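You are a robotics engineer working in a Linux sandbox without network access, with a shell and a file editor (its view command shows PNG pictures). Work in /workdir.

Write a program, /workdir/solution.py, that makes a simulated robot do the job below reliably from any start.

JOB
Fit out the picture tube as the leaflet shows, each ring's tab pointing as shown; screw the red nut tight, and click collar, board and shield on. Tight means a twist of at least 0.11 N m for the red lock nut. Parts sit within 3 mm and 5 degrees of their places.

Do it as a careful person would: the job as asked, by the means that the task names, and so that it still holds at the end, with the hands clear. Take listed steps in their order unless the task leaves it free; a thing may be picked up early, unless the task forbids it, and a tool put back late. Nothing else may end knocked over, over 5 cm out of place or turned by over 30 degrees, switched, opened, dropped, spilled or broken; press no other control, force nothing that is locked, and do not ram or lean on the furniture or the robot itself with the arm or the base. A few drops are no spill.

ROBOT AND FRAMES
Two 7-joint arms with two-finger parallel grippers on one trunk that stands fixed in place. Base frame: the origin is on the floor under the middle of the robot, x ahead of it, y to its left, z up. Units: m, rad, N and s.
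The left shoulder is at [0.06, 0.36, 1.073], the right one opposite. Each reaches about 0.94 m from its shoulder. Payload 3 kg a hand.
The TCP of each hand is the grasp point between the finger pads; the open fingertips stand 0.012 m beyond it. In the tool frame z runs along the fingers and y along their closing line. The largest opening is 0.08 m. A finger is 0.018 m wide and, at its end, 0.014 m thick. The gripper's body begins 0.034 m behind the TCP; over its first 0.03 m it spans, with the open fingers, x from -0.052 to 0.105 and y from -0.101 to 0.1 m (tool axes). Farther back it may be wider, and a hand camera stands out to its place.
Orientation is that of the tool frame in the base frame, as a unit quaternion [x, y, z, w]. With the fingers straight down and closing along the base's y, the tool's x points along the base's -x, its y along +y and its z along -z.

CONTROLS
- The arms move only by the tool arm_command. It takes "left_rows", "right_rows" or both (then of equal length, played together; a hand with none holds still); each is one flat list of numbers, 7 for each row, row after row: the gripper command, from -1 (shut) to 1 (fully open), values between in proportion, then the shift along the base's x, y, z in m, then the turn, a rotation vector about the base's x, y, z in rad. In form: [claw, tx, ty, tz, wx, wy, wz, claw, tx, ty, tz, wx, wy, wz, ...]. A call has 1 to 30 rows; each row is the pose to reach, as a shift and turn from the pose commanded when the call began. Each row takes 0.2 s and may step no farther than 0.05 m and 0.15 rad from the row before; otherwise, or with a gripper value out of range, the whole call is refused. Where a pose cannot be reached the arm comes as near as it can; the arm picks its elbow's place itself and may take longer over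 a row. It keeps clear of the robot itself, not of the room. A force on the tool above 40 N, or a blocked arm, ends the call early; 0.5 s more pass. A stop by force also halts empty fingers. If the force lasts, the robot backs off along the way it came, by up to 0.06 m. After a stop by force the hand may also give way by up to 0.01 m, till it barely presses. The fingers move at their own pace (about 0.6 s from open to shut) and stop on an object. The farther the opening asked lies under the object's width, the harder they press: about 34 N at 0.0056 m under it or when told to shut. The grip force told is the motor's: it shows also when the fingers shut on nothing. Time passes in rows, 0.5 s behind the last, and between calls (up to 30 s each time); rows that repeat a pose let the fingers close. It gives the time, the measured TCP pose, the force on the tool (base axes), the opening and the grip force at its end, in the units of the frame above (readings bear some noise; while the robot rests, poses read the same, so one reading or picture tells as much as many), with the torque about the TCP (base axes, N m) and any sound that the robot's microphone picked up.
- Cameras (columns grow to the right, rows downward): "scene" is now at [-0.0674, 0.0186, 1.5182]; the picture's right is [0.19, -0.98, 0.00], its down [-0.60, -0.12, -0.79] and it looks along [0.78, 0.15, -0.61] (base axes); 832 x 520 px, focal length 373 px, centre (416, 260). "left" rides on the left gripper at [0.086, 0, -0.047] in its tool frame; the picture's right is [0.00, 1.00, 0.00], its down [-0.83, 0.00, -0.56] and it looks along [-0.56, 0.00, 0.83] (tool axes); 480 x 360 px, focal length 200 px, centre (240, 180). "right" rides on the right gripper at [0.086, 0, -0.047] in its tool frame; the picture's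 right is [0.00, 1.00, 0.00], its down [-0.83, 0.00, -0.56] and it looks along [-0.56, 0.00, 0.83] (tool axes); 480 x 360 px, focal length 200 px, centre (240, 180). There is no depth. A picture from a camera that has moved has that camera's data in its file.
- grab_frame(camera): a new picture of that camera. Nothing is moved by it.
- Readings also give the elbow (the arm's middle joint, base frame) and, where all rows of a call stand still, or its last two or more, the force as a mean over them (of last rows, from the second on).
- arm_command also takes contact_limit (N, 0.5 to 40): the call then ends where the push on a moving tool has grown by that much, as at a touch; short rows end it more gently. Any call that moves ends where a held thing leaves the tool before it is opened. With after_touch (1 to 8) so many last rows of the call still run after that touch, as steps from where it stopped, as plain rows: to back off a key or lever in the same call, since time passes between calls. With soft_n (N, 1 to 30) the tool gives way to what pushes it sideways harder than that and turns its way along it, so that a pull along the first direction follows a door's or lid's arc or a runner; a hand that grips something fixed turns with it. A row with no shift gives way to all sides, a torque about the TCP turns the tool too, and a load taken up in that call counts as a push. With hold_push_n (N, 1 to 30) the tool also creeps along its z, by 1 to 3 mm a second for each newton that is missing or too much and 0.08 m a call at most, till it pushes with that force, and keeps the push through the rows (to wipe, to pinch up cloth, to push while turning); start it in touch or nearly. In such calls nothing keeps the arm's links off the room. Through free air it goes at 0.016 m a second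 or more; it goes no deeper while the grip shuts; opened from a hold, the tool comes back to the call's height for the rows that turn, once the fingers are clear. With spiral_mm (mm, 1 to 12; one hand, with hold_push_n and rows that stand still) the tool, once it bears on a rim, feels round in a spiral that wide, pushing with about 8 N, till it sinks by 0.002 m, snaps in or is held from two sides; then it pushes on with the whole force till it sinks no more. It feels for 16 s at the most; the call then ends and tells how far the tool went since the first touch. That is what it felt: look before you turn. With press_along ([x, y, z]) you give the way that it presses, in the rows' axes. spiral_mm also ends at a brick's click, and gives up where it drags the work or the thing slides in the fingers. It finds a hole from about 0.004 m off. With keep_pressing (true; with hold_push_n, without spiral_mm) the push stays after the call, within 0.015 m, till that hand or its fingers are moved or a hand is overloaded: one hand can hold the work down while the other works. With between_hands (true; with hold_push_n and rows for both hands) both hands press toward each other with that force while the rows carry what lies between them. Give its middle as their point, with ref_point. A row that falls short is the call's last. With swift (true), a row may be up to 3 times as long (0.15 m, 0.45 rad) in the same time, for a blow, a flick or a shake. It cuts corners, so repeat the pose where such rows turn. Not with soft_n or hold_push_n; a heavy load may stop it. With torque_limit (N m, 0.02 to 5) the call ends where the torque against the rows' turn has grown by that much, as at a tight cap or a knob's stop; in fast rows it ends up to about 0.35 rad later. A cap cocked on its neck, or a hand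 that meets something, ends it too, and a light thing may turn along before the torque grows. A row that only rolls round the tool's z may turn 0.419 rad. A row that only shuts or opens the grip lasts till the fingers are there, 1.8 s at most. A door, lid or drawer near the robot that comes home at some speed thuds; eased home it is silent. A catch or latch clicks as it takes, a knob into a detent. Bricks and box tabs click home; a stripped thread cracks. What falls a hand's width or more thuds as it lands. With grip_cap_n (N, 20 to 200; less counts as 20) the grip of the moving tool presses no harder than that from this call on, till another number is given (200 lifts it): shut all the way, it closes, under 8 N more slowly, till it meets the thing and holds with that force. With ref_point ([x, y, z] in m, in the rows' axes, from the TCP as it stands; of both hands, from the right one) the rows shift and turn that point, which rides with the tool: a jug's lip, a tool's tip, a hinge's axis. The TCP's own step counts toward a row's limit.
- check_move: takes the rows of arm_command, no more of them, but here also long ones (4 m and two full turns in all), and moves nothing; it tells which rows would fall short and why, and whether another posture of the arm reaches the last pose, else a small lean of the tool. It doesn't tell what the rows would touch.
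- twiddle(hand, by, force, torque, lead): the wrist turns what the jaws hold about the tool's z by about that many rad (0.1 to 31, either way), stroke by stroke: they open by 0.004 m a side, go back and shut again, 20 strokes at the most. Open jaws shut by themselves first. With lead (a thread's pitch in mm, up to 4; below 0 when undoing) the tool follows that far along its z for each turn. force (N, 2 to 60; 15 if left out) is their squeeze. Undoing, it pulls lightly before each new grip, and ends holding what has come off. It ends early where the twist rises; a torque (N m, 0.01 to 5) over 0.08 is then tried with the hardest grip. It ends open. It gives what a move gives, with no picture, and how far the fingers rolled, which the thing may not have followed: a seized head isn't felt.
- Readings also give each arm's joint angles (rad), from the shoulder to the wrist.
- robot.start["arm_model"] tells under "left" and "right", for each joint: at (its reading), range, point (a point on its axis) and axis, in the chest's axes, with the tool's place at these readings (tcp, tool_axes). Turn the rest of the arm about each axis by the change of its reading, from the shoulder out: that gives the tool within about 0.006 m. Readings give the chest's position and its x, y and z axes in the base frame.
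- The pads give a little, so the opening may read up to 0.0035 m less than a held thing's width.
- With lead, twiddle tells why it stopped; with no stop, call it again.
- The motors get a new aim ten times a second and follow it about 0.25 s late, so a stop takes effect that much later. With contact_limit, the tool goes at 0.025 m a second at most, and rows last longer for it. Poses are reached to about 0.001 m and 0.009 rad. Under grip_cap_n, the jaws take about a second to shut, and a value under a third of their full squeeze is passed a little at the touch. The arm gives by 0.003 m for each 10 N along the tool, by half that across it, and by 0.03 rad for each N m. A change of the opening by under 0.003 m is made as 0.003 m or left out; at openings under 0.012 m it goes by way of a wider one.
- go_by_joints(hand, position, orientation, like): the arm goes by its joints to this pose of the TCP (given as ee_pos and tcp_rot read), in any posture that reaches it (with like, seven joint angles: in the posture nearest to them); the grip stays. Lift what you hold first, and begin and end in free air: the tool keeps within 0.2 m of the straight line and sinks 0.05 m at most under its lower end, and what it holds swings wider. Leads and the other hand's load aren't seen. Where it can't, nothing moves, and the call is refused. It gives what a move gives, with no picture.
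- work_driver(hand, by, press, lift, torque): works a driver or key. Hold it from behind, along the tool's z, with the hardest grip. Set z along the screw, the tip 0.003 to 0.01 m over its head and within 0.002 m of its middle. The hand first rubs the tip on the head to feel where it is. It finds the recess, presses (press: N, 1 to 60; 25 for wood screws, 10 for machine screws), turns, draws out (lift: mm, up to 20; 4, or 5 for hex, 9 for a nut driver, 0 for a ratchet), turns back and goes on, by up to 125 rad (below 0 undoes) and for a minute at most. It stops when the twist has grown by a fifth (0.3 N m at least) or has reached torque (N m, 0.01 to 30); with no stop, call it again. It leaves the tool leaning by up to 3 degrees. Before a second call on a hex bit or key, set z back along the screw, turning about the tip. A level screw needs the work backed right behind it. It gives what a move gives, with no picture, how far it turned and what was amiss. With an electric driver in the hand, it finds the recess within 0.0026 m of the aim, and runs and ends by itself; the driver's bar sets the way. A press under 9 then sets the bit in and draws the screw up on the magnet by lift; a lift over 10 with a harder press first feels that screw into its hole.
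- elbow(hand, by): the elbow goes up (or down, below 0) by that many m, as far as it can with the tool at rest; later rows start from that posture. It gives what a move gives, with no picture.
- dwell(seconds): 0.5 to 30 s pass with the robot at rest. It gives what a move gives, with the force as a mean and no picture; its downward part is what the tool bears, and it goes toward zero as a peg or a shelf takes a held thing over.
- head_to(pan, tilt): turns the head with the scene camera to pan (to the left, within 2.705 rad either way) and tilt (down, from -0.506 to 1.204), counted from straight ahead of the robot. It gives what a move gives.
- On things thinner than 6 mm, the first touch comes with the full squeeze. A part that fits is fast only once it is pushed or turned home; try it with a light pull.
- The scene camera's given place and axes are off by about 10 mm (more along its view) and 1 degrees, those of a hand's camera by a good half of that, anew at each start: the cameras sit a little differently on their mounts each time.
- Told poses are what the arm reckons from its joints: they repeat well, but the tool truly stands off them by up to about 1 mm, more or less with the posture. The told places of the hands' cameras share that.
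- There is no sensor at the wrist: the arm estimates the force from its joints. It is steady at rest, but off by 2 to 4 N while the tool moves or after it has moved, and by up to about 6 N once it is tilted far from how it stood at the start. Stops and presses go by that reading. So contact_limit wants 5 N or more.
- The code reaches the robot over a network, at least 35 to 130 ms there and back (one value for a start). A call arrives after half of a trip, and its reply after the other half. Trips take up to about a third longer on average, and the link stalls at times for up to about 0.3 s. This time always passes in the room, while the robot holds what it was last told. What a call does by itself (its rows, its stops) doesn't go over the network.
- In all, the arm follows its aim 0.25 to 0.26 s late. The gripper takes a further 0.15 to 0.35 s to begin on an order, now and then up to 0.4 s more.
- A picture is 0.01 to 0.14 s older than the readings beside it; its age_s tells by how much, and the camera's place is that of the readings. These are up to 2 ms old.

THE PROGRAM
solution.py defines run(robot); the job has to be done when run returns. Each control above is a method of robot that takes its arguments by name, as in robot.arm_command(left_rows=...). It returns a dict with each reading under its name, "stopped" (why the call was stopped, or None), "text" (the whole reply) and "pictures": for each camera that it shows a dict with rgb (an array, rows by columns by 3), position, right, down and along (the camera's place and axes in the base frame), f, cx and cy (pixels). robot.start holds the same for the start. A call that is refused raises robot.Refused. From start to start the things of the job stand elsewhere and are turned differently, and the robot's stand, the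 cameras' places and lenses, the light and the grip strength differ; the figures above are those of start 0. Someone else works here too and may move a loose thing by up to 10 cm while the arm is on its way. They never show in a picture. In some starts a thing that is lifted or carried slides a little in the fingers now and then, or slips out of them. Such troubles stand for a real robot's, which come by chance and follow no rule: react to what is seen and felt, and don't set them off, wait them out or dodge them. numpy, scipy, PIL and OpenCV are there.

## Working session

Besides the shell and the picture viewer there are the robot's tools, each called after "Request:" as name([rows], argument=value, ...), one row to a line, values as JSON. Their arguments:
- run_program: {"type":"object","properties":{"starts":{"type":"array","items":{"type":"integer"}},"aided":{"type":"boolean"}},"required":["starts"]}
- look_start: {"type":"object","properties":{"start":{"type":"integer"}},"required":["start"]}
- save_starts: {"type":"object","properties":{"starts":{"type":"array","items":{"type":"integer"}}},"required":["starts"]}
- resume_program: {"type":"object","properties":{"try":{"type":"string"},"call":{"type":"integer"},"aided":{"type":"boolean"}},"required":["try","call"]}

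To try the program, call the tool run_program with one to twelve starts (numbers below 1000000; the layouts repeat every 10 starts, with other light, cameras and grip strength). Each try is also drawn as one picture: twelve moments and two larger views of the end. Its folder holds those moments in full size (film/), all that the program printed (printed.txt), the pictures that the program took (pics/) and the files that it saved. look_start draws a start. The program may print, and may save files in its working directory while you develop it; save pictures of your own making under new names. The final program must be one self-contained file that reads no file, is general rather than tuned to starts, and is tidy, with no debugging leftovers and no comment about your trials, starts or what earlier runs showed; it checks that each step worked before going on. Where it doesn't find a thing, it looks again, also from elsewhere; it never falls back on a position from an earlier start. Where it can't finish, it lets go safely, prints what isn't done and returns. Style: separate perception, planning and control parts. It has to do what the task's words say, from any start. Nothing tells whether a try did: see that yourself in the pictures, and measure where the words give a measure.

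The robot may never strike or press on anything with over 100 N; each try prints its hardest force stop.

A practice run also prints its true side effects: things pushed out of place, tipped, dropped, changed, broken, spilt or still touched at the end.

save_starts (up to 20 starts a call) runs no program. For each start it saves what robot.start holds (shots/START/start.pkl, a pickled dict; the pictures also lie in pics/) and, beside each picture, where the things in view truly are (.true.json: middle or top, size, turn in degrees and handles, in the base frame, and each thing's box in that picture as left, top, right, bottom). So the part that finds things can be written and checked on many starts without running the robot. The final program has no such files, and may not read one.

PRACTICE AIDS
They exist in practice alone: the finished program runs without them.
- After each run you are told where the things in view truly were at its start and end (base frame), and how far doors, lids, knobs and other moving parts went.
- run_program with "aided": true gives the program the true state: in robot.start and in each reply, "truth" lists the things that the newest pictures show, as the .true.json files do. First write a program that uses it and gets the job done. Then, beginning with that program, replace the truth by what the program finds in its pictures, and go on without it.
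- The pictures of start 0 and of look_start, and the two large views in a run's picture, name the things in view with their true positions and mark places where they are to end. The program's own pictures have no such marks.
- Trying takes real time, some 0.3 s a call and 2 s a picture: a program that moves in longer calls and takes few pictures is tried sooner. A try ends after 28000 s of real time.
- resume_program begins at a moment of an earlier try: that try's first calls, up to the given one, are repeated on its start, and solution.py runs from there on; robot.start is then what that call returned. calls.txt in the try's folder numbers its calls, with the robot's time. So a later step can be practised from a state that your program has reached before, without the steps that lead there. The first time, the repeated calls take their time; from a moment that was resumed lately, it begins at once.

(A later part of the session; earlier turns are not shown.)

```bash
cd /workdir; cat src/34_search.py src/40_scene.py src/42_tracking.py
```

```text
class Area:
    """A level rectangle: the pose of its middle and half its sizes along x and y."""

    def __init__(self, frame, half):
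        self.frame, self.half = frame, np.asarray(half, float)

    @property
    def level(self):
        return self.frame[2, 3]

    def inset(self, points):
        """How far inside the rectangle's edges points lie, as seen from above."""
        return (self.half - np.abs(apply(inverse(self.frame), points)[..., :2])).min(-1)

    def around(self, point, reach):
        return Area(placed_at(self.frame, np.r_[point[:2], self.level]), (reach, reach))


class TopView:
    """Views merged into pictures of an area from straight above, at any height over it."""

    def __init__(self, views, area, cell):
        self.views, self.cell, self.layers = views, cell, {}
        self.corner = area.frame @ pose((*-area.half, 0))
        self.size = tuple(np.ceil(2 * area.half / cell).astype(int) + 1)

    def place(self, column, row):
        return apply(self.corner, self.cell * np.stack([column, row, 0 * row], -1))

    def warp(self, view, image, height):
        """A view's image as it falls on the level at `height`."""
        grid = self.corner @ [[self.cell, 0, 0], [0, self.cell, 0], [0, 0, height], [0, 0, 1]]
        lens = np.array([[view.focal, 0, view.centre[0]], [0, view.focal, view.centre[1]], [0, 0, 1]])
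        matrix = lens @ (inverse(view.camera) @ grid)[:3]
        depth = matrix[2, 0] * np.arange(self.size[0]) + matrix[2, 1] * np.arange(self.size[1])[:, None] + matrix[2, 2]
        warped = cv2.warpPerspective(image, matrix, self.size, flags=cv2.INTER_LINEAR | cv2.WARP_INVERSE_MAP)
        return warped * (depth > 0.03)

    def layer(self, colour, height):
        """The match with a colour at that height; nearer and steeper views count for more."""
        step = round(height / (4 * MM))
        if (colour, step) not in self.layers:
            total, weights = 0, 1e-9
            for view in self.views:
                weight = view.steepness ** 6 / np.float32(view.eye[2] - self.corner[2, 3]) ** 4
                total = total + self.warp(view, view.colour(colour) * weight, step * 4 * MM)
                weights = weights + self.warp(view, weight, step * 4 * MM)
            self.layers[colour, step] = np.float32(total / weights)
        return self.layers[colour, step]

    def candidates(self, kind, lifts):
        """Yields upright poses for a part at one of the `lifts` with their scores, best first."""
        margin = int(np.ceil((1.06 * kind.radius + 5 * MM) / self.cell)) + 1
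        ticks = np.arange(-margin, margin + 0.1, 0.5) * self.cell
        rays = unit(np.dstack([*np.meshgrid(ticks, ticks), np.full((len(ticks),) * 2, -20.0)]))
        samples = colour_samples(kind, np.eye(4), 20 * UP, rays, ticks[1] - ticks[0])
        yaws = spread(0, kind.period, min(15 * DEG, 2.5 * self.cell / kind.radius))
        best, choice = np.full(self.size[::-1], -9.0, np.float32), np.zeros(self.size[::-1], int)
        options = list(itertools.product(lifts, yaws))
        for number, (lift, yaw) in enumerate(options):
            score = np.zeros_like(best)
            for colour, (points, weights) in samples.items():
                points = apply(upright(UP * lift, yaw), points)
                cells = np.round(points[:, :2] / self.cell).astype(int).clip(-margin, margin) + margin
                bands = np.round((points[:, 2] - lift) / (4 * self.cell))
                for band in np.unique(bands):
                    kernel, mine = np.zeros((2 * margin + 1,) * 2, np.float32), bands == band
                    np.add.at(kernel, (cells[mine, 1], cells[mine, 0]), weights[mine])
                    score += cv2.filter2D(self.layer(colour, points[mine, 2].mean()), -1, kernel)
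            choice[score > best] = number
            best = np.maximum(best, score)
        while best.max() > 0.1:
            row, column = np.unravel_index(best.argmax(), best.shape)
            lift, yaw = options[choice[row, column]]
            yield self.corner @ upright((column * self.cell, row * self.cell, lift), yaw), best[row, column]
            cv2.circle(best, (int(column), int(row)), int(0.8 * kind.radius / self.cell), -9.0, -1)


def find_table(views, points):
    """The table top: the wooden rectangle on the level where most feature points lie."""
    heights = np.sort(points[:, 2])
    counts = np.searchsorted(heights, heights + 0.025) - np.arange(len(heights))
    level = heights[counts.argmax() + counts.max() // 5]
    top = TopView(views, Area(pose((0.7, 0, level)), (0.7, 1.1)), 5 * MM)
    wood = cv2.morphologyEx(np.uint8(top.layer("table", 0) > 0.6), cv2.MORPH_OPEN, np.ones((3, 3)))
    labels, count = ndimage.label(ndimage.binary_dilation(wood, iterations=6))
    if not count:
        raise Failed("the table is not in view")
    rows, columns = np.nonzero(wood & (labels == np.bincount(labels[labels > 0]).argmax()))
    cells = top.place(columns, rows)
    boxes = []
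    for yaw in np.arange(-90, 90, 0.5) * DEG:
        frame = upright(UP * level, yaw)
        low, high = np.quantile(cells[::3] @ frame[:3, :2], (0.005, 0.995), axis=0)
        boxes.append(Area(frame @ pose((*(low + high) / 2, 0)), (high - low) / 2))
    table = min((box for box in boxes if box.half[0] < box.half[1]), key=lambda box: box.half.prod())
    return Area(shifted(table.frame, grain_height(views, table) * UP), table.half + 5 * MM)


def grain_height(views, area):
    """The height over an area at which the wood's grain agrees best between the views."""
    top, heights = TopView(views, area, 2.5 * MM), np.arange(-14, 8.1, 2) * MM
    grains = []
    for view in views:
        grey = np.log(view.smooth.sum(2) + 0.05)
        wood = cv2.erode(np.float32(view.colour("table") > 0.5) * view.steepness, np.ones((9, 9)))
        grains.append(np.clip(grey - cv2.GaussianBlur(grey, (0, 0), 3), -0.04, 0.04) * wood)
    agreement = []
    for height in heights:
        layers = np.array([top.warp(view, grain, height) for view, grain in zip(views, grains)])
        together, apart = (cv2.resize(sums, (5, 11), interpolation=cv2.INTER_AREA).ravel()
                           for sums in (layers.sum(0) ** 2, (layers ** 2).sum(0)))
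        agreement.append(together / (apart + 1e-5))
    agreement = np.array(agreement).T
    best = agreement[:, 1:-1].argmax(1)
    before, peak, after = (agreement[np.arange(len(best)), best + k] for k in range(3))
    sharpness = 2 * peak - before - after
    levels = heights[best + 1] + (after - before) / np.maximum(sharpness, 1e-6) * MM
    clear = (peak > np.maximum(before, after)) & (sharpness >= np.median(sharpness))
    return np.quantile(levels[clear], 0.3) if clear.any() else 0.0


def best_views(views, point, count):
    """The views that show a point from nearest by."""
    def distance(view):
        pixel, depth = view.project(point)
        shown = depth > 0.03 and np.abs(pixel - view.centre).max() < 400 and sample(view.steepness, pixel) > 0
        return norm(point - view.eye) if shown else np.inf
    return [view for view in sorted(views, key=distance)[:count] if np.isfinite(distance(view))]


def turned_to_mark(kind, frame, views, others):
    """A ring's or the yoke's pose, turned so that its front lies where its tab or terminal shows.

    If no view shows that mark, the front is put on the side that is seen least.
    """
    bearings = np.arange(72) * 5 * DEG
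    outward = heading(bearings)
    if kind is YOKE:
        colour, points, normals = "tan", 26.5 * MM * outward + 28 * MM * UP, outward
    else:
        colour, points, normals = kind.shape[0].colour, 30 * MM * outward + kind.height * UP, UP
    points, normals = apply(frame, points), normals @ frame[:3, :3].T
    shown, weights = np.full(72, 0.3), np.ones(72)
    for view in views:
        pixels, depth = view.project(points)
        rays = unit(points - view.eye)
        weight = (np.maximum(-(rays * normals).sum(1) - 0.15, 0) / depth) ** 2 * (sample(view.steepness, pixels) > 0)
        weight *= cast(others, view.eye, rays)[0] > norm(points - view.eye)
        shown, weights = shown + weight * sample(view.colour(colour), pixels), weights + weight
    evidence = ndimage.gaussian_filter1d(shown / weights, 3 if kind is YOKE else 1.5, mode="wrap")
    return frame @ upright((0, 0, 0), bearings[evidence.argmax()])


def paler_way_round(frame, views):
    """The ring board's pose or the one with the same posts the other way round, by its pale wood."""
    strip = np.array(list(itertools.product((65, 80), range(-120, 121, 10), [8]))) * MM

    def paleness(candidate):
        return sum(sample(view.hsv[..., 2] * view.colour("wood"), view.project(apply(candidate, strip))[0]).mean()
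                   for view in views)
    return max(frame, frame @ upright((-40 * MM, 0, 0), np.pi), key=paleness)


def measure(kind, views, guess, slack, others=(), turned=False):
    """Fits a loose thing that lies within about `slack` of a guess, level or leaning.

    `turned` says that the guess may be turned quite wrongly.
    """
    turn, lean = np.clip(2 * slack / kind.radius, 2 * DEG, 15 * DEG), min(10 * DEG, 6 * MM / kind.radius)
    fits = []
    for yaw in (0.0, *kind.mistakes) if turned else (0.0,):
        start = guess @ upright((0, 0, 0), yaw)
        fits.append(Fit(kind, views, upright(start[:3, 3], yaw_of(start)),
                        [slack, slack, min(slack, 4 * MM), 0.2 * DEG, 0.2 * DEG, turn], others=others))
        if kind.name not in (TUBE.name, TRAY.name):
            fits.append(Fit(kind, views, start, [slack, slack, slack, lean, lean, turn], others=others))
            fits[-1].merit -= 0.06
    fit = max(fits, key=lambda fit: fit.merit)
    if turned and kind in (YOKE, TRAY, *RINGS):
        guess = paler_way_round(fit.frame, views) if kind is TRAY else turned_to_mark(kind, fit.frame, views, others)
        lean = 3 * DEG if tilt_of(guess) > 1 * DEG else 0.2 * DEG
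        fit = Fit(kind, views, guess, [2 * MM] * 3 + [lean, lean, min(turn, 5 * DEG)], others=others, search=False)
    return fit


def search(kind, views, area, others=(), taken=(), count=1):
    """The `count` best fits of a kind of part in an area, away from the `taken` bodies."""
    cell = max(2 * MM, round(kind.radius / 20, 3))
    lifts = (4 * MM, 16 * MM) if kind.height < 10 * MM and kind is not COIL else (0.0,)
    fits, scores = [], []
    for frame, score in TopView(views, area, cell).candidates(kind, lifts):
        if any(body.distance(apply(frame, kind.skin)).min() < -2 * MM or
               norm(body.frame[:3, 3] - frame[:3, 3]) < 15 * MM for body in taken):
            continue
        if len(scores) >= count and (score < 0.6 * scores[count - 1] or len(scores) >= count + 3):
            break
        scores.append(score)
        near = best_views(views, frame[:3, 3], 4)
        if near:
            fits.append(measure(kind, near, frame, max(4 * MM, cell), others, turned=True))
    return sorted((fit for fit in fits if fit.good), key=lambda fit: -fit.merit)[:count]


def silhouettes(view, bodies):
    """1 where a view shows one of the bodies, or nearly."""
    mask = np.zeros_like(view.steepness)
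    for body in bodies:
        for solid in body.kind.shape:
            pixels, depth = view.project(apply(body.frame, solid.edges(UP, 8 * MM)[0]))
            if depth.min() > 0.03:
                hull = cv2.convexHull(np.int32(pixels))
                cv2.fillConvexPoly(mask, hull, 1)
                cv2.polylines(mask, [hull], True, 1, 5)
    return mask


def find_leaflet(views, points, table, bodies):
    """The leaflet as a sloping slab through the feature points over the table, or None."""
    points = points[(points[:, 2] > table.level + 0.02) & (table.inset(points) > 0)]
    if len(points) < 15:
        return None
    triples = points[np.random.default_rng(0).integers(len(points), size=(600, 3))]
    normals = unit(np.cross(triples[:, 1] - triples[:, 0], triples[:, 2] - triples[:, 0]))
    on = np.abs(np.einsum("tpi,ti->tp", points - triples[:, :1], normals)) < 4 * MM
    on &= (np.abs(np.abs(normals[:, 2]) - 0.55) < 0.35)[:, None]
    points = points[on[on.sum(1).argmax()]]
    if len(points) < 15:
        return None
    normal = np.linalg.svd(points - points.mean(0), full_matrices=False)[2][2]
    normal, along = normal * np.sign(normal[2]), unit(np.cross(UP, normal * np.sign(normal[2])))
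    frame = np.eye(4)
    frame[:3] = np.c_[along, np.cross(normal, along), normal, points.mean(0)]
    frame = frame @ pose((0, (table.level - frame[2, 3]) / frame[2, 1], 0))
    sideways = np.arange(-100, 101) * 4 * MM
    grid = apply(frame, np.dstack(np.meshgrid(sideways, np.arange(0.01, 0.12, 0.01), 0)))
    paper, weights = 0, 0.1
    for view in views:
        pixels = view.project(grid)[0]
        weight = sample(view.steepness * (1 - silhouettes(view, bodies)), pixels)
        paper, weights = paper + (weight * (1 - sample(view.colour("wood"), pixels))).sum(0), weights + weight.sum(0)
    runs = ndimage.label((paper / weights > 0.6) & (table.inset(grid[0]) > 0))[0]
    if not runs.any():
        return None
    ends = sideways[runs == np.bincount(runs[runs > 0]).argmax()][[0, -1]] / MM
    return Body(Kind("leaflet", [Box(None, ends, (0, 320), (-200, 2))]), frame)


class Clutter:
    """Whatever else stands on the table, as a grid of distances to it.

    Space counts as free where two views look through it at bare wood or at a known body.
    Tall things are taken to overhang at the top.
    """

    CELL = 8 * MM

    def __init__(self, views, table, bodies):
        top = TopView(views, table, self.CELL)
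        levels, free = np.arange(0, 0.28, self.CELL), 0
        for view in views:
            wood = cv2.morphologyEx(cv2.medianBlur(view.colour("wood"), 3), cv2.MORPH_OPEN, np.ones((5, 5)))
            clear = np.maximum(wood > 0.5, silhouettes(view, bodies)) * view.open
            free += np.array([top.warp(view, clear, level) > 0.7 for level in levels])
        heights = self.CELL * (np.cumsum(free >= 2, 0) == 0).sum(0)
        heights *= table.inset(top.place(*np.meshgrid(*map(np.arange, top.size)))) > 0.025
        heights *= ndimage.binary_opening(heights > 0, np.ones((2, 2)))
        tall = ndimage.binary_opening(heights > 0.14, np.ones((2, 2)))
        overhang = (ndimage.distance_transform_edt(~tall) * self.CELL < 0.045) & tall.any()
        solid = (levels[:, None, None] < heights) | (overhang & (levels > 0.14)[:, None, None])
        solid[0, -1, -1] = True
        self.corner, self.grid = top.corner, (ndimage.distance_transform_edt(~solid) - 1) * self.CELL

    def distance(self, points):
        cells = apply(inverse(self.corner), points)[:, ::-1] / self.CELL
        inside = np.clip(cells, 0, np.subtract(self.grid.shape, 1))
        near, beyond = ndimage.map_coordinates(self.grid, inside.T, order=1), norm(cells - inside) * self.CELL
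        return np.where(beyond > 0, np.hypot(np.maximum(near, 0), beyond), near)


class Part(Body):
    """A thing of the job.  `views` holds the views taken of it where it now lies."""

    def __init__(self, kind, seat=None):
        super().__init__(kind, None)
        self.seat, self.lost, self.views, self.misses = seat, True, [], []


class Scene:
    """What is known of the table and of all that is on it."""

    def __init__(self, table):
        self.table, self.clutter, self.fixtures = table, None, []
        self.tube, self.tray = Part(TUBE), Part(TRAY)
        self.parts = [Part(kind, seat) for kind, seat in LEAFLET]
        self.loose = list(self.parts)

    @property
    def things(self):
        return [self.tube, *self.loose, self.tray]

    def others(self, *without):
        return [thing for thing in self.things if thing.frame is not None and thing not in without]

    def seat_of(self, part):
        return self.tube.frame @ part.seat

    def burdens(self, part):
        """The loose parts that lie on a part or against it."""
        return [other for other in self.loose if other is not part and other.frame is not None
                and part.distance(apply(other.frame, other.kind.skin), 0.01).min() < 3 * MM
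                and other.frame[2, 3] > part.frame[2, 3] - 3 * MM]

    def mount(self, part):
        """From now on the part counts as a piece of the tube."""
        self.loose.remove(part)
        shape = self.tube.kind.shape + [Moved(solid, part.seat) for solid in part.kind.shape]
        self.tube.kind = Kind(TUBE.name, shape, TUBE.period, TUBE.mistakes)

    def floor(self, points):
        """The level of the table or the ring board under each point."""
        on_tray = self.tray.frame is not None and Area(self.tray.frame, TRAY.shape[0].high[:2]).inset(points) > -MM
        return self.table.level + TRAY.shape[0].high[2] * on_tray

    def distance(self, points, without=None, reach=0.1):
        """The distance of points from all but the floor; beyond `reach`, a lower bound of it.

        Walls are assumed behind the table and a little beyond its ends.  Till the things on it
        are mapped, the whole table counts as covered.
        """
        local = apply(inverse(self.table.frame), points)
        distances = np.minimum(self.table.half[0] - local[:, 0], self.table.half[1] + 0.23 - np.abs(local[:, 1]))
        if self.clutter is None:
            return np.minimum(distances, np.maximum(local[:, 2] - 0.24, -self.table.inset(points)))
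        bodies = self.others(without, self.tray) + self.fixtures
        if self.tray.frame is not None:
            bodies.append(Body(POSTS, self.tray.frame))
        return np.min([distances, self.clutter.distance(points), *(body.distance(points, reach) for body in bodies)], 0)


SEARCH_ORDER = [kind.name for kind in (TUBE, COIL, YOKE, BOARD, *RINGS, NUT, SPACER, COLLAR, TRAY, SHIELD)]


def find_things(scene, things, views, area):
    """Searches an area for some lost things, the plainest first."""
    for name in SEARCH_ORDER:
        wanted = [thing for thing in things if thing.lost and thing.kind.name == name]
        if wanted:
            known = [thing for thing in scene.things if not thing.lost]
            taken = [thing for thing in known if not {thing.kind, wanted[0].kind} & {TRAY, COIL}]
            for thing, fit in zip(wanted, search(wanted[0].kind, views, area, known, taken, len(wanted))):
                thing.frame, thing.views, thing.lost = fit.frame, list(fit.views), False


def confirm(scene, part, views):
    """Measures a loose part anew in close views; it counts as lost if it is not where it was."""
    others = scene.others(part)
    fit = measure(part.kind, views, part.frame, 4 * MM, others, turned=part.kind is YOKE)
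    moved = norm(fit.frame[:3, 3] - part.frame[:3, 3])
    part.lost = not fit.good or moved > 12 * MM
    if not part.lost:
        part.views = views + part.views[:3] * bool(moved < 5 * MM)
        whole = measure(part.kind, part.views, fit.frame, 1.5 * MM, others, turned=part.kind is YOKE)
        part.frame = (whole if whole.support > 0.8 * fit.support else fit).frame


def level_axes(tool, point):
    """A pose at `point` with y along the hand's closing line and x level."""
    across = unit(np.cross(tool[:3, 1], UP))
    frame = pose(point)
    frame[:3, :3] = np.c_[across, tool[:3, 1], np.cross(across, tool[:3, 1])]
    return frame


def held_pose(scene, part, grip, view):
    """The pose of a held part in the tool frame, or None if it does not show there."""
    pivot = level_axes(view.tool, apply(view.tool, 7 * MM * UP))
    spin = 1 if part.kind.period else 0.01
    doubts = {"firm": [1 * MM, 0.3 * MM, 0.5 * MM, 0.7 * DEG, 2 * DEG, 2 * DEG * spin],
              "slid": [4 * MM, 0.5 * MM, 4 * MM, 1.5 * DEG, 12 * DEG, 5 * DEG * spin]}
    if part.kind is COIL:
        doubts["firm"][3:], doubts["slid"][3:] = np.array([(6, 2, 3), (12, 8, 6)]) * DEG
    firm, slid = (Fit(part.kind, [view], view.tool @ grip, doubt, pivot, scene.others(part)) for doubt in doubts.values())
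    fit = slid if slid.merit > firm.merit + 0.12 else firm
    return inverse(view.tool) @ fit.frame if fit.good else None


def track_tube(scene, views, slack, hidden_by=()):
    """Measures the tube anew where it stands; it counts as lost if it is not there."""
    doubt = [slack, slack, slack if len(views) > 2 else 0.05 * MM, 0.02 * DEG, 0.02 * DEG, 5 * slack]
    fit = Fit(scene.tube.kind, views, scene.tube.frame, doubt, others=[*scene.others(scene.tube), *hidden_by], search=slack > MM)
    scene.tube.lost = fit.support < 0.45
    if not scene.tube.lost:
        scene.tube.frame = fit.frame


def fitted_pose(scene, part, goal, views):
    """Where a part that was brought to the tube has ended up, or None if it is not on the tube."""
    others, spin = scene.others(part), 1 if part.kind.period else 0.01
    side = 3 * MM if part.kind in (COIL, SHIELD) else 0.5 * MM
    tilt = min(10 * DEG, 8 * MM / part.kind.radius)
    home = Fit(part.kind, views, goal, [side / 3, side / 3, 1 * MM, 0.7 * DEG, 0.7 * DEG, 5 * DEG * spin], others=others)
    home.merit += 0.1
    hung = [Fit(part.kind, views, raised(goal, height), [side, side, 5 * MM, tilt, tilt, 15 * DEG * spin], others=others)
            for height in (8 * MM, 20 * MM, 34 * MM)]
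    fits = [fit for fit in (home, *hung) if fit.good]
    return max(fits, key=lambda fit: fit.merit).frame if fits else None


def misfit(part, frame, goal):
    """How far a part is from its place, as a share of what is allowed."""
    step = step_between(goal, frame)
    turn = abs(wrap(step[5], part.kind.period)) if part.kind.period else 0
    return max(norm(step[:3]) / (3 * MM), norm(step[3:5]) / (5 * DEG), turn / (5 * DEG))
```

```bash
cd /workdir; cat src/50_kinematics.py src/52_grasps.py
```

```text
# ======================================================================================
# Planning
# ======================================================================================

def hand_spheres():
    """Spheres that fill the hand and wrist: x, y, z, radius (tool frame) and the finger they ride on."""
    spheres = [(0, 0, z, radius, 0) for z, radius in ((-135, 52), (-170, 52), (-203, 60), (-237, 58))]
    spheres += [(87, 0, -49, 22, 0), (78, 0, -76, 18, 0), (50, 0, -90, 16, 0), (0, 68, -122, 25, 0), (0, -68, -122, 25, 0)]
    spheres += [(-44, y, z, 9, 0) for y in (-11, 11) for z in (-52, -73)] + [(-30, 0, -56, 12, 0)]
    for y in np.linspace(-96, 96, 17):
        spheres += [(x, y, -40, 6, 0) for x in (-14, 0, 14)]
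    for y in np.linspace(-86, 86, 9):
        spheres += [(x * side, y, z, 17, 0) for x, z in ((10, -58), (16, -83)) for side in (-1, 1)]
    for side in (-1, 1):
        spheres += [(x, side * y, z, 0, side) for x in (-9, 0, 9) for y in (0, 7, 14) for z in (FINGERTIP / MM, 3)]
        spheres += [(0, side * 10, -6, 10, side), (0, side * 14, -16, 12, side), (0, side * 15, -27, 12, side)]
    return np.array(spheres) * [MM, MM, MM, MM, 1]


class Chain:
    """The kinematics and the bulk of one arm, with its elbow up."""

    HAND = hand_spheres()
    # Spheres of the forearm: how far back from the wrist, how far to the inner side, radius.
    FOREARM = np.array([(0, 0, 56), (0, 40, 56), (0, 76, 56), (45, 90, 42), (90, 85, 40), (135, 68, 42),
                        (180, 35, 55), (230, 0, 62), (290, 0, 62)]) * MM
    RADII = np.r_[HAND[:, 3], FOREARM[:, 2], 0.11]
    FREE = [0, 1, 3, 4, 5, 6]

    def __init__(self, model, chest):
        self.at, self.anchors = np.array(model["at"]), apply(chest, np.array(model["point"]))
        self.axes = unit(np.array(model["axis"])) @ chest[:3, :3].T
        self.tool = chest @ pose(model["tcp"], Rotation.from_matrix(np.transpose(model["tool_axes"])).as_rotvec())
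        self.shoulder = self.anchors[0]
        self.inward = -np.sign(model["point"][0][1])
        self.low, self.high = np.array(model["range"]).T + [[0.2], [-0.2]]
        self.low[3], self.low[5] = 0.62, 0.3  # short of the stretched elbow and the straight wrist

    def forward(self, joints):
        """Tool poses, and points on and directions of the joint axes, for rows of joint angles."""
        moved, anchors, axes = np.eye(4)[None], [], []
        for anchor, axis, angles in zip(self.anchors, self.axes, (joints - self.at).T):
            turn = np.tile(np.eye(4), (len(joints), 1, 1))
            turn[:, :3, :3] = Rotation.from_rotvec(np.outer(angles, axis)).as_matrix()
            turn[:, :3, 3] = anchor - turn[:, :3, :3] @ anchor
            moved = moved @ turn
            anchors.append(moved[:, :3, :3] @ anchor + moved[:, :3, 3])
            axes.append(moved[:, :3, :3] @ axis)
        return moved @ self.tool, np.stack(anchors, 1), np.stack(axes, 1)

    def bearing(self, points):
        return np.arctan2(points[..., 1] - self.shoulder[1], points[..., 0] - self.shoulder[0])

    def solve(self, tools):
        """Joint angles for tool poses, and how awkward they are (infinite where out of reach)."""
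        joints = np.tile([0.0, 0.4, 0.0, 1.4, 0.0, 1.2, 0.0], (len(tools), 1))
        joints[:, 0] = self.bearing(tools[:, :3, 3] - 0.2 * tools[:, :3, 2]) * self.axes[0, 2]
        now, _, axes = self.forward(joints)
        roll = now[:, :3, :3].transpose(0, 2, 1) @ tools[:, :3, :3]
        joints[:, 6] = np.arctan2(roll[:, 1, 0] - roll[:, 0, 1], roll[:, 0, 0] + roll[:, 1, 1])
        joints[:, 6] *= (axes[:, 6] * now[:, :3, 2]).sum(1)
        for _ in range(10):
            now, anchors, axes = self.forward(joints)
            turn = Rotation.from_matrix(tools[:, :3, :3] @ now[:, :3, :3].transpose(0, 2, 1)).as_rotvec()
            miss = np.c_[tools[:, :3, 3] - now[:, :3, 3], 0.3 * turn]
            slopes = np.dstack([np.cross(axes, now[:, None, :3, 3] - anchors), 0.3 * axes])[:, self.FREE]
            step = np.linalg.solve(slopes @ slopes.transpose(0, 2, 1) + 2e-5 * np.eye(6), slopes @ miss[..., None])[..., 0]
            joints[:, self.FREE] += step / np.maximum(np.abs(step).max(1, keepdims=True) / 0.6, 1)
            joints[:, 3] = np.maximum(joints[:, 3], self.low[3] - 0.05)
        middle = (self.low[6] + self.high[6]) / 2
        joints[:, 6] = middle + wrap(joints[:, 6] - middle)
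        room = np.minimum(joints - self.low, self.high - joints)
        strain = (np.maximum(1 - room / 0.45, 0) ** 2).sum(1)
        return joints, np.where((norm(miss) < MM) & (room.min(1) > 0), strain, np.inf)

    def spheres(self, joints, gaps):
        """The middles of the spheres with the RADII, for rows of joint angles and finger gaps."""
        tools, anchors, axes = self.forward(joints)
        hand = self.HAND[:, :3] + np.multiply.outer(np.broadcast_to(gaps, len(joints)) / 2, np.outer(self.HAND[:, 4], (0, 1, 0)))
        hand = hand @ tools[:, :3, :3].transpose(0, 2, 1) + tools[:, None, :3, 3]
        back = axes[:, 4] * np.sign((axes[:, 4] * (anchors[:, 3] - anchors[:, 4])).sum(1, keepdims=True))
        forearm = anchors[:, None, 4] + self.FOREARM[:, :2] @ np.stack([back, self.inward * axes[:, 5]], 1)
        return np.concatenate([hand, forearm, anchors[:, None, 3]], 1)


class Grasp:
    """A way to hold a part.

    The pads meet it at `site`, `depth` beyond the tool point (both in mm), the camera lies
    opposite to the bearing `yaw`, and the hand leans by `lean` about the closing line.
    In the part's frame, `approach` is the tool's pose before the fingers shut, `tool` that after.
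    """

    def __init__(self, site, yaw, lean, depth, width, cost=0.0, skew=0.0):
        self.site, self.yaw, self.lean, self.width = np.array(site) * MM, yaw * DEG, lean * DEG, width * MM
        self.tool, self.approach = (tool_pose(self.site, self.yaw + turn, (0, self.lean)) @ pose((0, 0, -depth * MM))
                                    for turn in (0, skew * DEG))
        self.opening = 80 * MM if skew else min(self.width + 14 * MM, 80 * MM)
        self.cost = cost + (lean / 25) ** 2


def round_grasps(kind, height, depths, width, leans):
    """Grasps from all sides but that of a tab; the first of the depths is the best."""
    yaws = [yaw for yaw in range(0, 360, 15) if kind not in RINGS or abs(wrap(yaw, 180)) <= 45]
    return [Grasp((0, 0, height), yaw, lean, depth, width, 0.5 * rank)
            for yaw in yaws for lean in leans for rank, depth in enumerate(depths)]


def flat_grasps(height, depths, sizes, offsets, leans, skews=(0,)):
    """Grasps across either side of a rectangle, at its middle or off it.

    A skewed grasp turns the part square as the fingers shut.
    """
    grasps = []
    for yaw, offset, skew in itertools.product((0, 90, 180, 270), offsets, skews):
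        length, width = np.roll(sizes, yaw // 90)
        site = apply(upright(UP * height, yaw * DEG), np.array([offset, 0, 0]))
        cost = abs(offset) / 15 + abs(skew) / 10 + 0.3 * (length < width)
        if width / np.cos(skew * DEG) + 18 * np.tan(abs(skew) * DEG) < 73:
            grasps += [Grasp(site, yaw, lean, depth, width, cost + 0.5 * rank, skew)
                       for lean in leans for rank, depth in enumerate(depths)]
    return grasps


def coil_grasps():
    """Grasps across the wire, off the middle of a side so that the palm passes the neck."""
    sides = [(side + sign * offset, cost) for side, offsets, cost in
             ((0, (30, 36), 0), (180, (30, 36), 0), (90, (25,), 1.5), (270, (25,), 1.5)) for offset in offsets for sign in (-1, 1)]
    bearings, costs = np.transpose(sides)
    return [Grasp(point / MM, np.arctan2(way[1], way[0]) / DEG + flip, 0, 7.8, 10, cost)
            for point, way, cost in zip(*COIL.shape[0].line(bearings * DEG), costs) for flip in (0, 180)]


@functools.lru_cache(maxsize=None)
def grasps_for(kind, fitting):
    """The grasps with which a kind of part can be fitted, or else those that can shift it."""
    steep = (0, -15, 15, -25, 25, -35, 35, -42, 42, -49, 49)
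    slight = (0, -10, 10, -18, 18, -25, 25, -32, 32)
    if kind is COIL:
        return coil_grasps()
    if kind is YOKE and fitting:
        grasps = round_grasps(kind, 70, (7, 10.5), 28.6, (0, -10, 10))
        return [grasp for grasp in grasps if abs(wrap(grasp.yaw - np.pi)) < 50 * DEG]
    if kind is YOKE:
        return round_grasps(kind, 66, (4,), 28.6, steep)
    if kind is BOARD and fitting:
        return flat_grasps(13.75, (3, 6), (66, 56), (0,), (0,))
    if kind is BOARD:
        return flat_grasps(13.75, (3, 6), (66, 56), (0, -12, 12, -20, 20), steep, (0, -12, 12, -24, 24))
    if kind is SHIELD:
        return flat_grasps(9, (6, 8.5), (27.6, 37.6), (0,), (0,) if fitting else slight)
    if kind is COLLAR:
        return round_grasps(kind, 4.5, (9, 10.5), 31.4, slight[:5] if fitting else slight)
    if kind is NUT:
        return round_grasps(kind, 4.5, (7, 9), 39.4, slight)
    return round_grasps(kind, 2.1, (9.4, 10.6), 2 * kind.shape[0].radii[0] / MM, slight)


def fingertips(gap):
    """The corners of the fingertips in the tool frame."""
    return np.array([(x, side * (gap / 2 + y), FINGERTIP)
                     for x in (-9 * MM, 9 * MM) for y in (0, 14 * MM) for side in (-1, 1)])


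def squared(grip, grasp, kind):
    """A part's pose in the tool frame as the shut fingers leave it: centred, and flat against the pads."""
    wanted = inverse(grasp.tool)
    site = apply(grip, grasp.site)
    if kind not in RINGS:
        grip = wanted
    return shifted(grip, site * [1, 0, 1] - apply(grip, grasp.site))


class Transfer:
    """A plan to take a part with an arm and a grasp, and to bring it to the pose `goal` (its seat if it `fits`)."""

    def __init__(self, arm, grasp, goal, fits, cost):
        self.arm, self.grasp, self.goal, self.fits, self.cost = arm, grasp, goal, fits, cost
        self.opening = grasp.opening

    def start(self, frame):
        return frame @ self.grasp.approach


def press_pose(yaw, lean):
    """The pose of the shut hand with the lowest part of its fingertips at the origin."""
    tool = tool_pose((0, 0, 0), yaw, lean)
    return tool @ pose((*np.sign(tool[2, :2].round(6)) * (8 * MM, 12 * MM), -FINGERTIP))


PRESSES = np.array([press_pose(yaw * DEG, np.array([side, lean]) * DEG) for yaw in range(0, 360, 10)
                    for lean in (0, -14, 14, -28, 28, 35, 42, 49) for side in (0, -8, 8, -16, 16, -24, 24)])


class Drag:
    """A plan to slide a part along the table under the shut fingertips, which also `turn` on the way."""

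    fits, opening = False, 14 * MM

    def __init__(self, arm, height, press, shift, turn, cost):
        self.arm, self.height, self.press, self.shift, self.turn, self.cost = arm, height, press, shift, turn, cost

    def start(self, frame):
        return self.tool(apply(frame, self.height * UP), 0)

    def tool(self, site, share):
        """The tool pose after a share of the way; the fingertips bear a little behind `site`, lest the part tip."""
        return upright(site + share * self.shift - 4 * MM * unit(self.shift), share * self.turn) @ self.press
```

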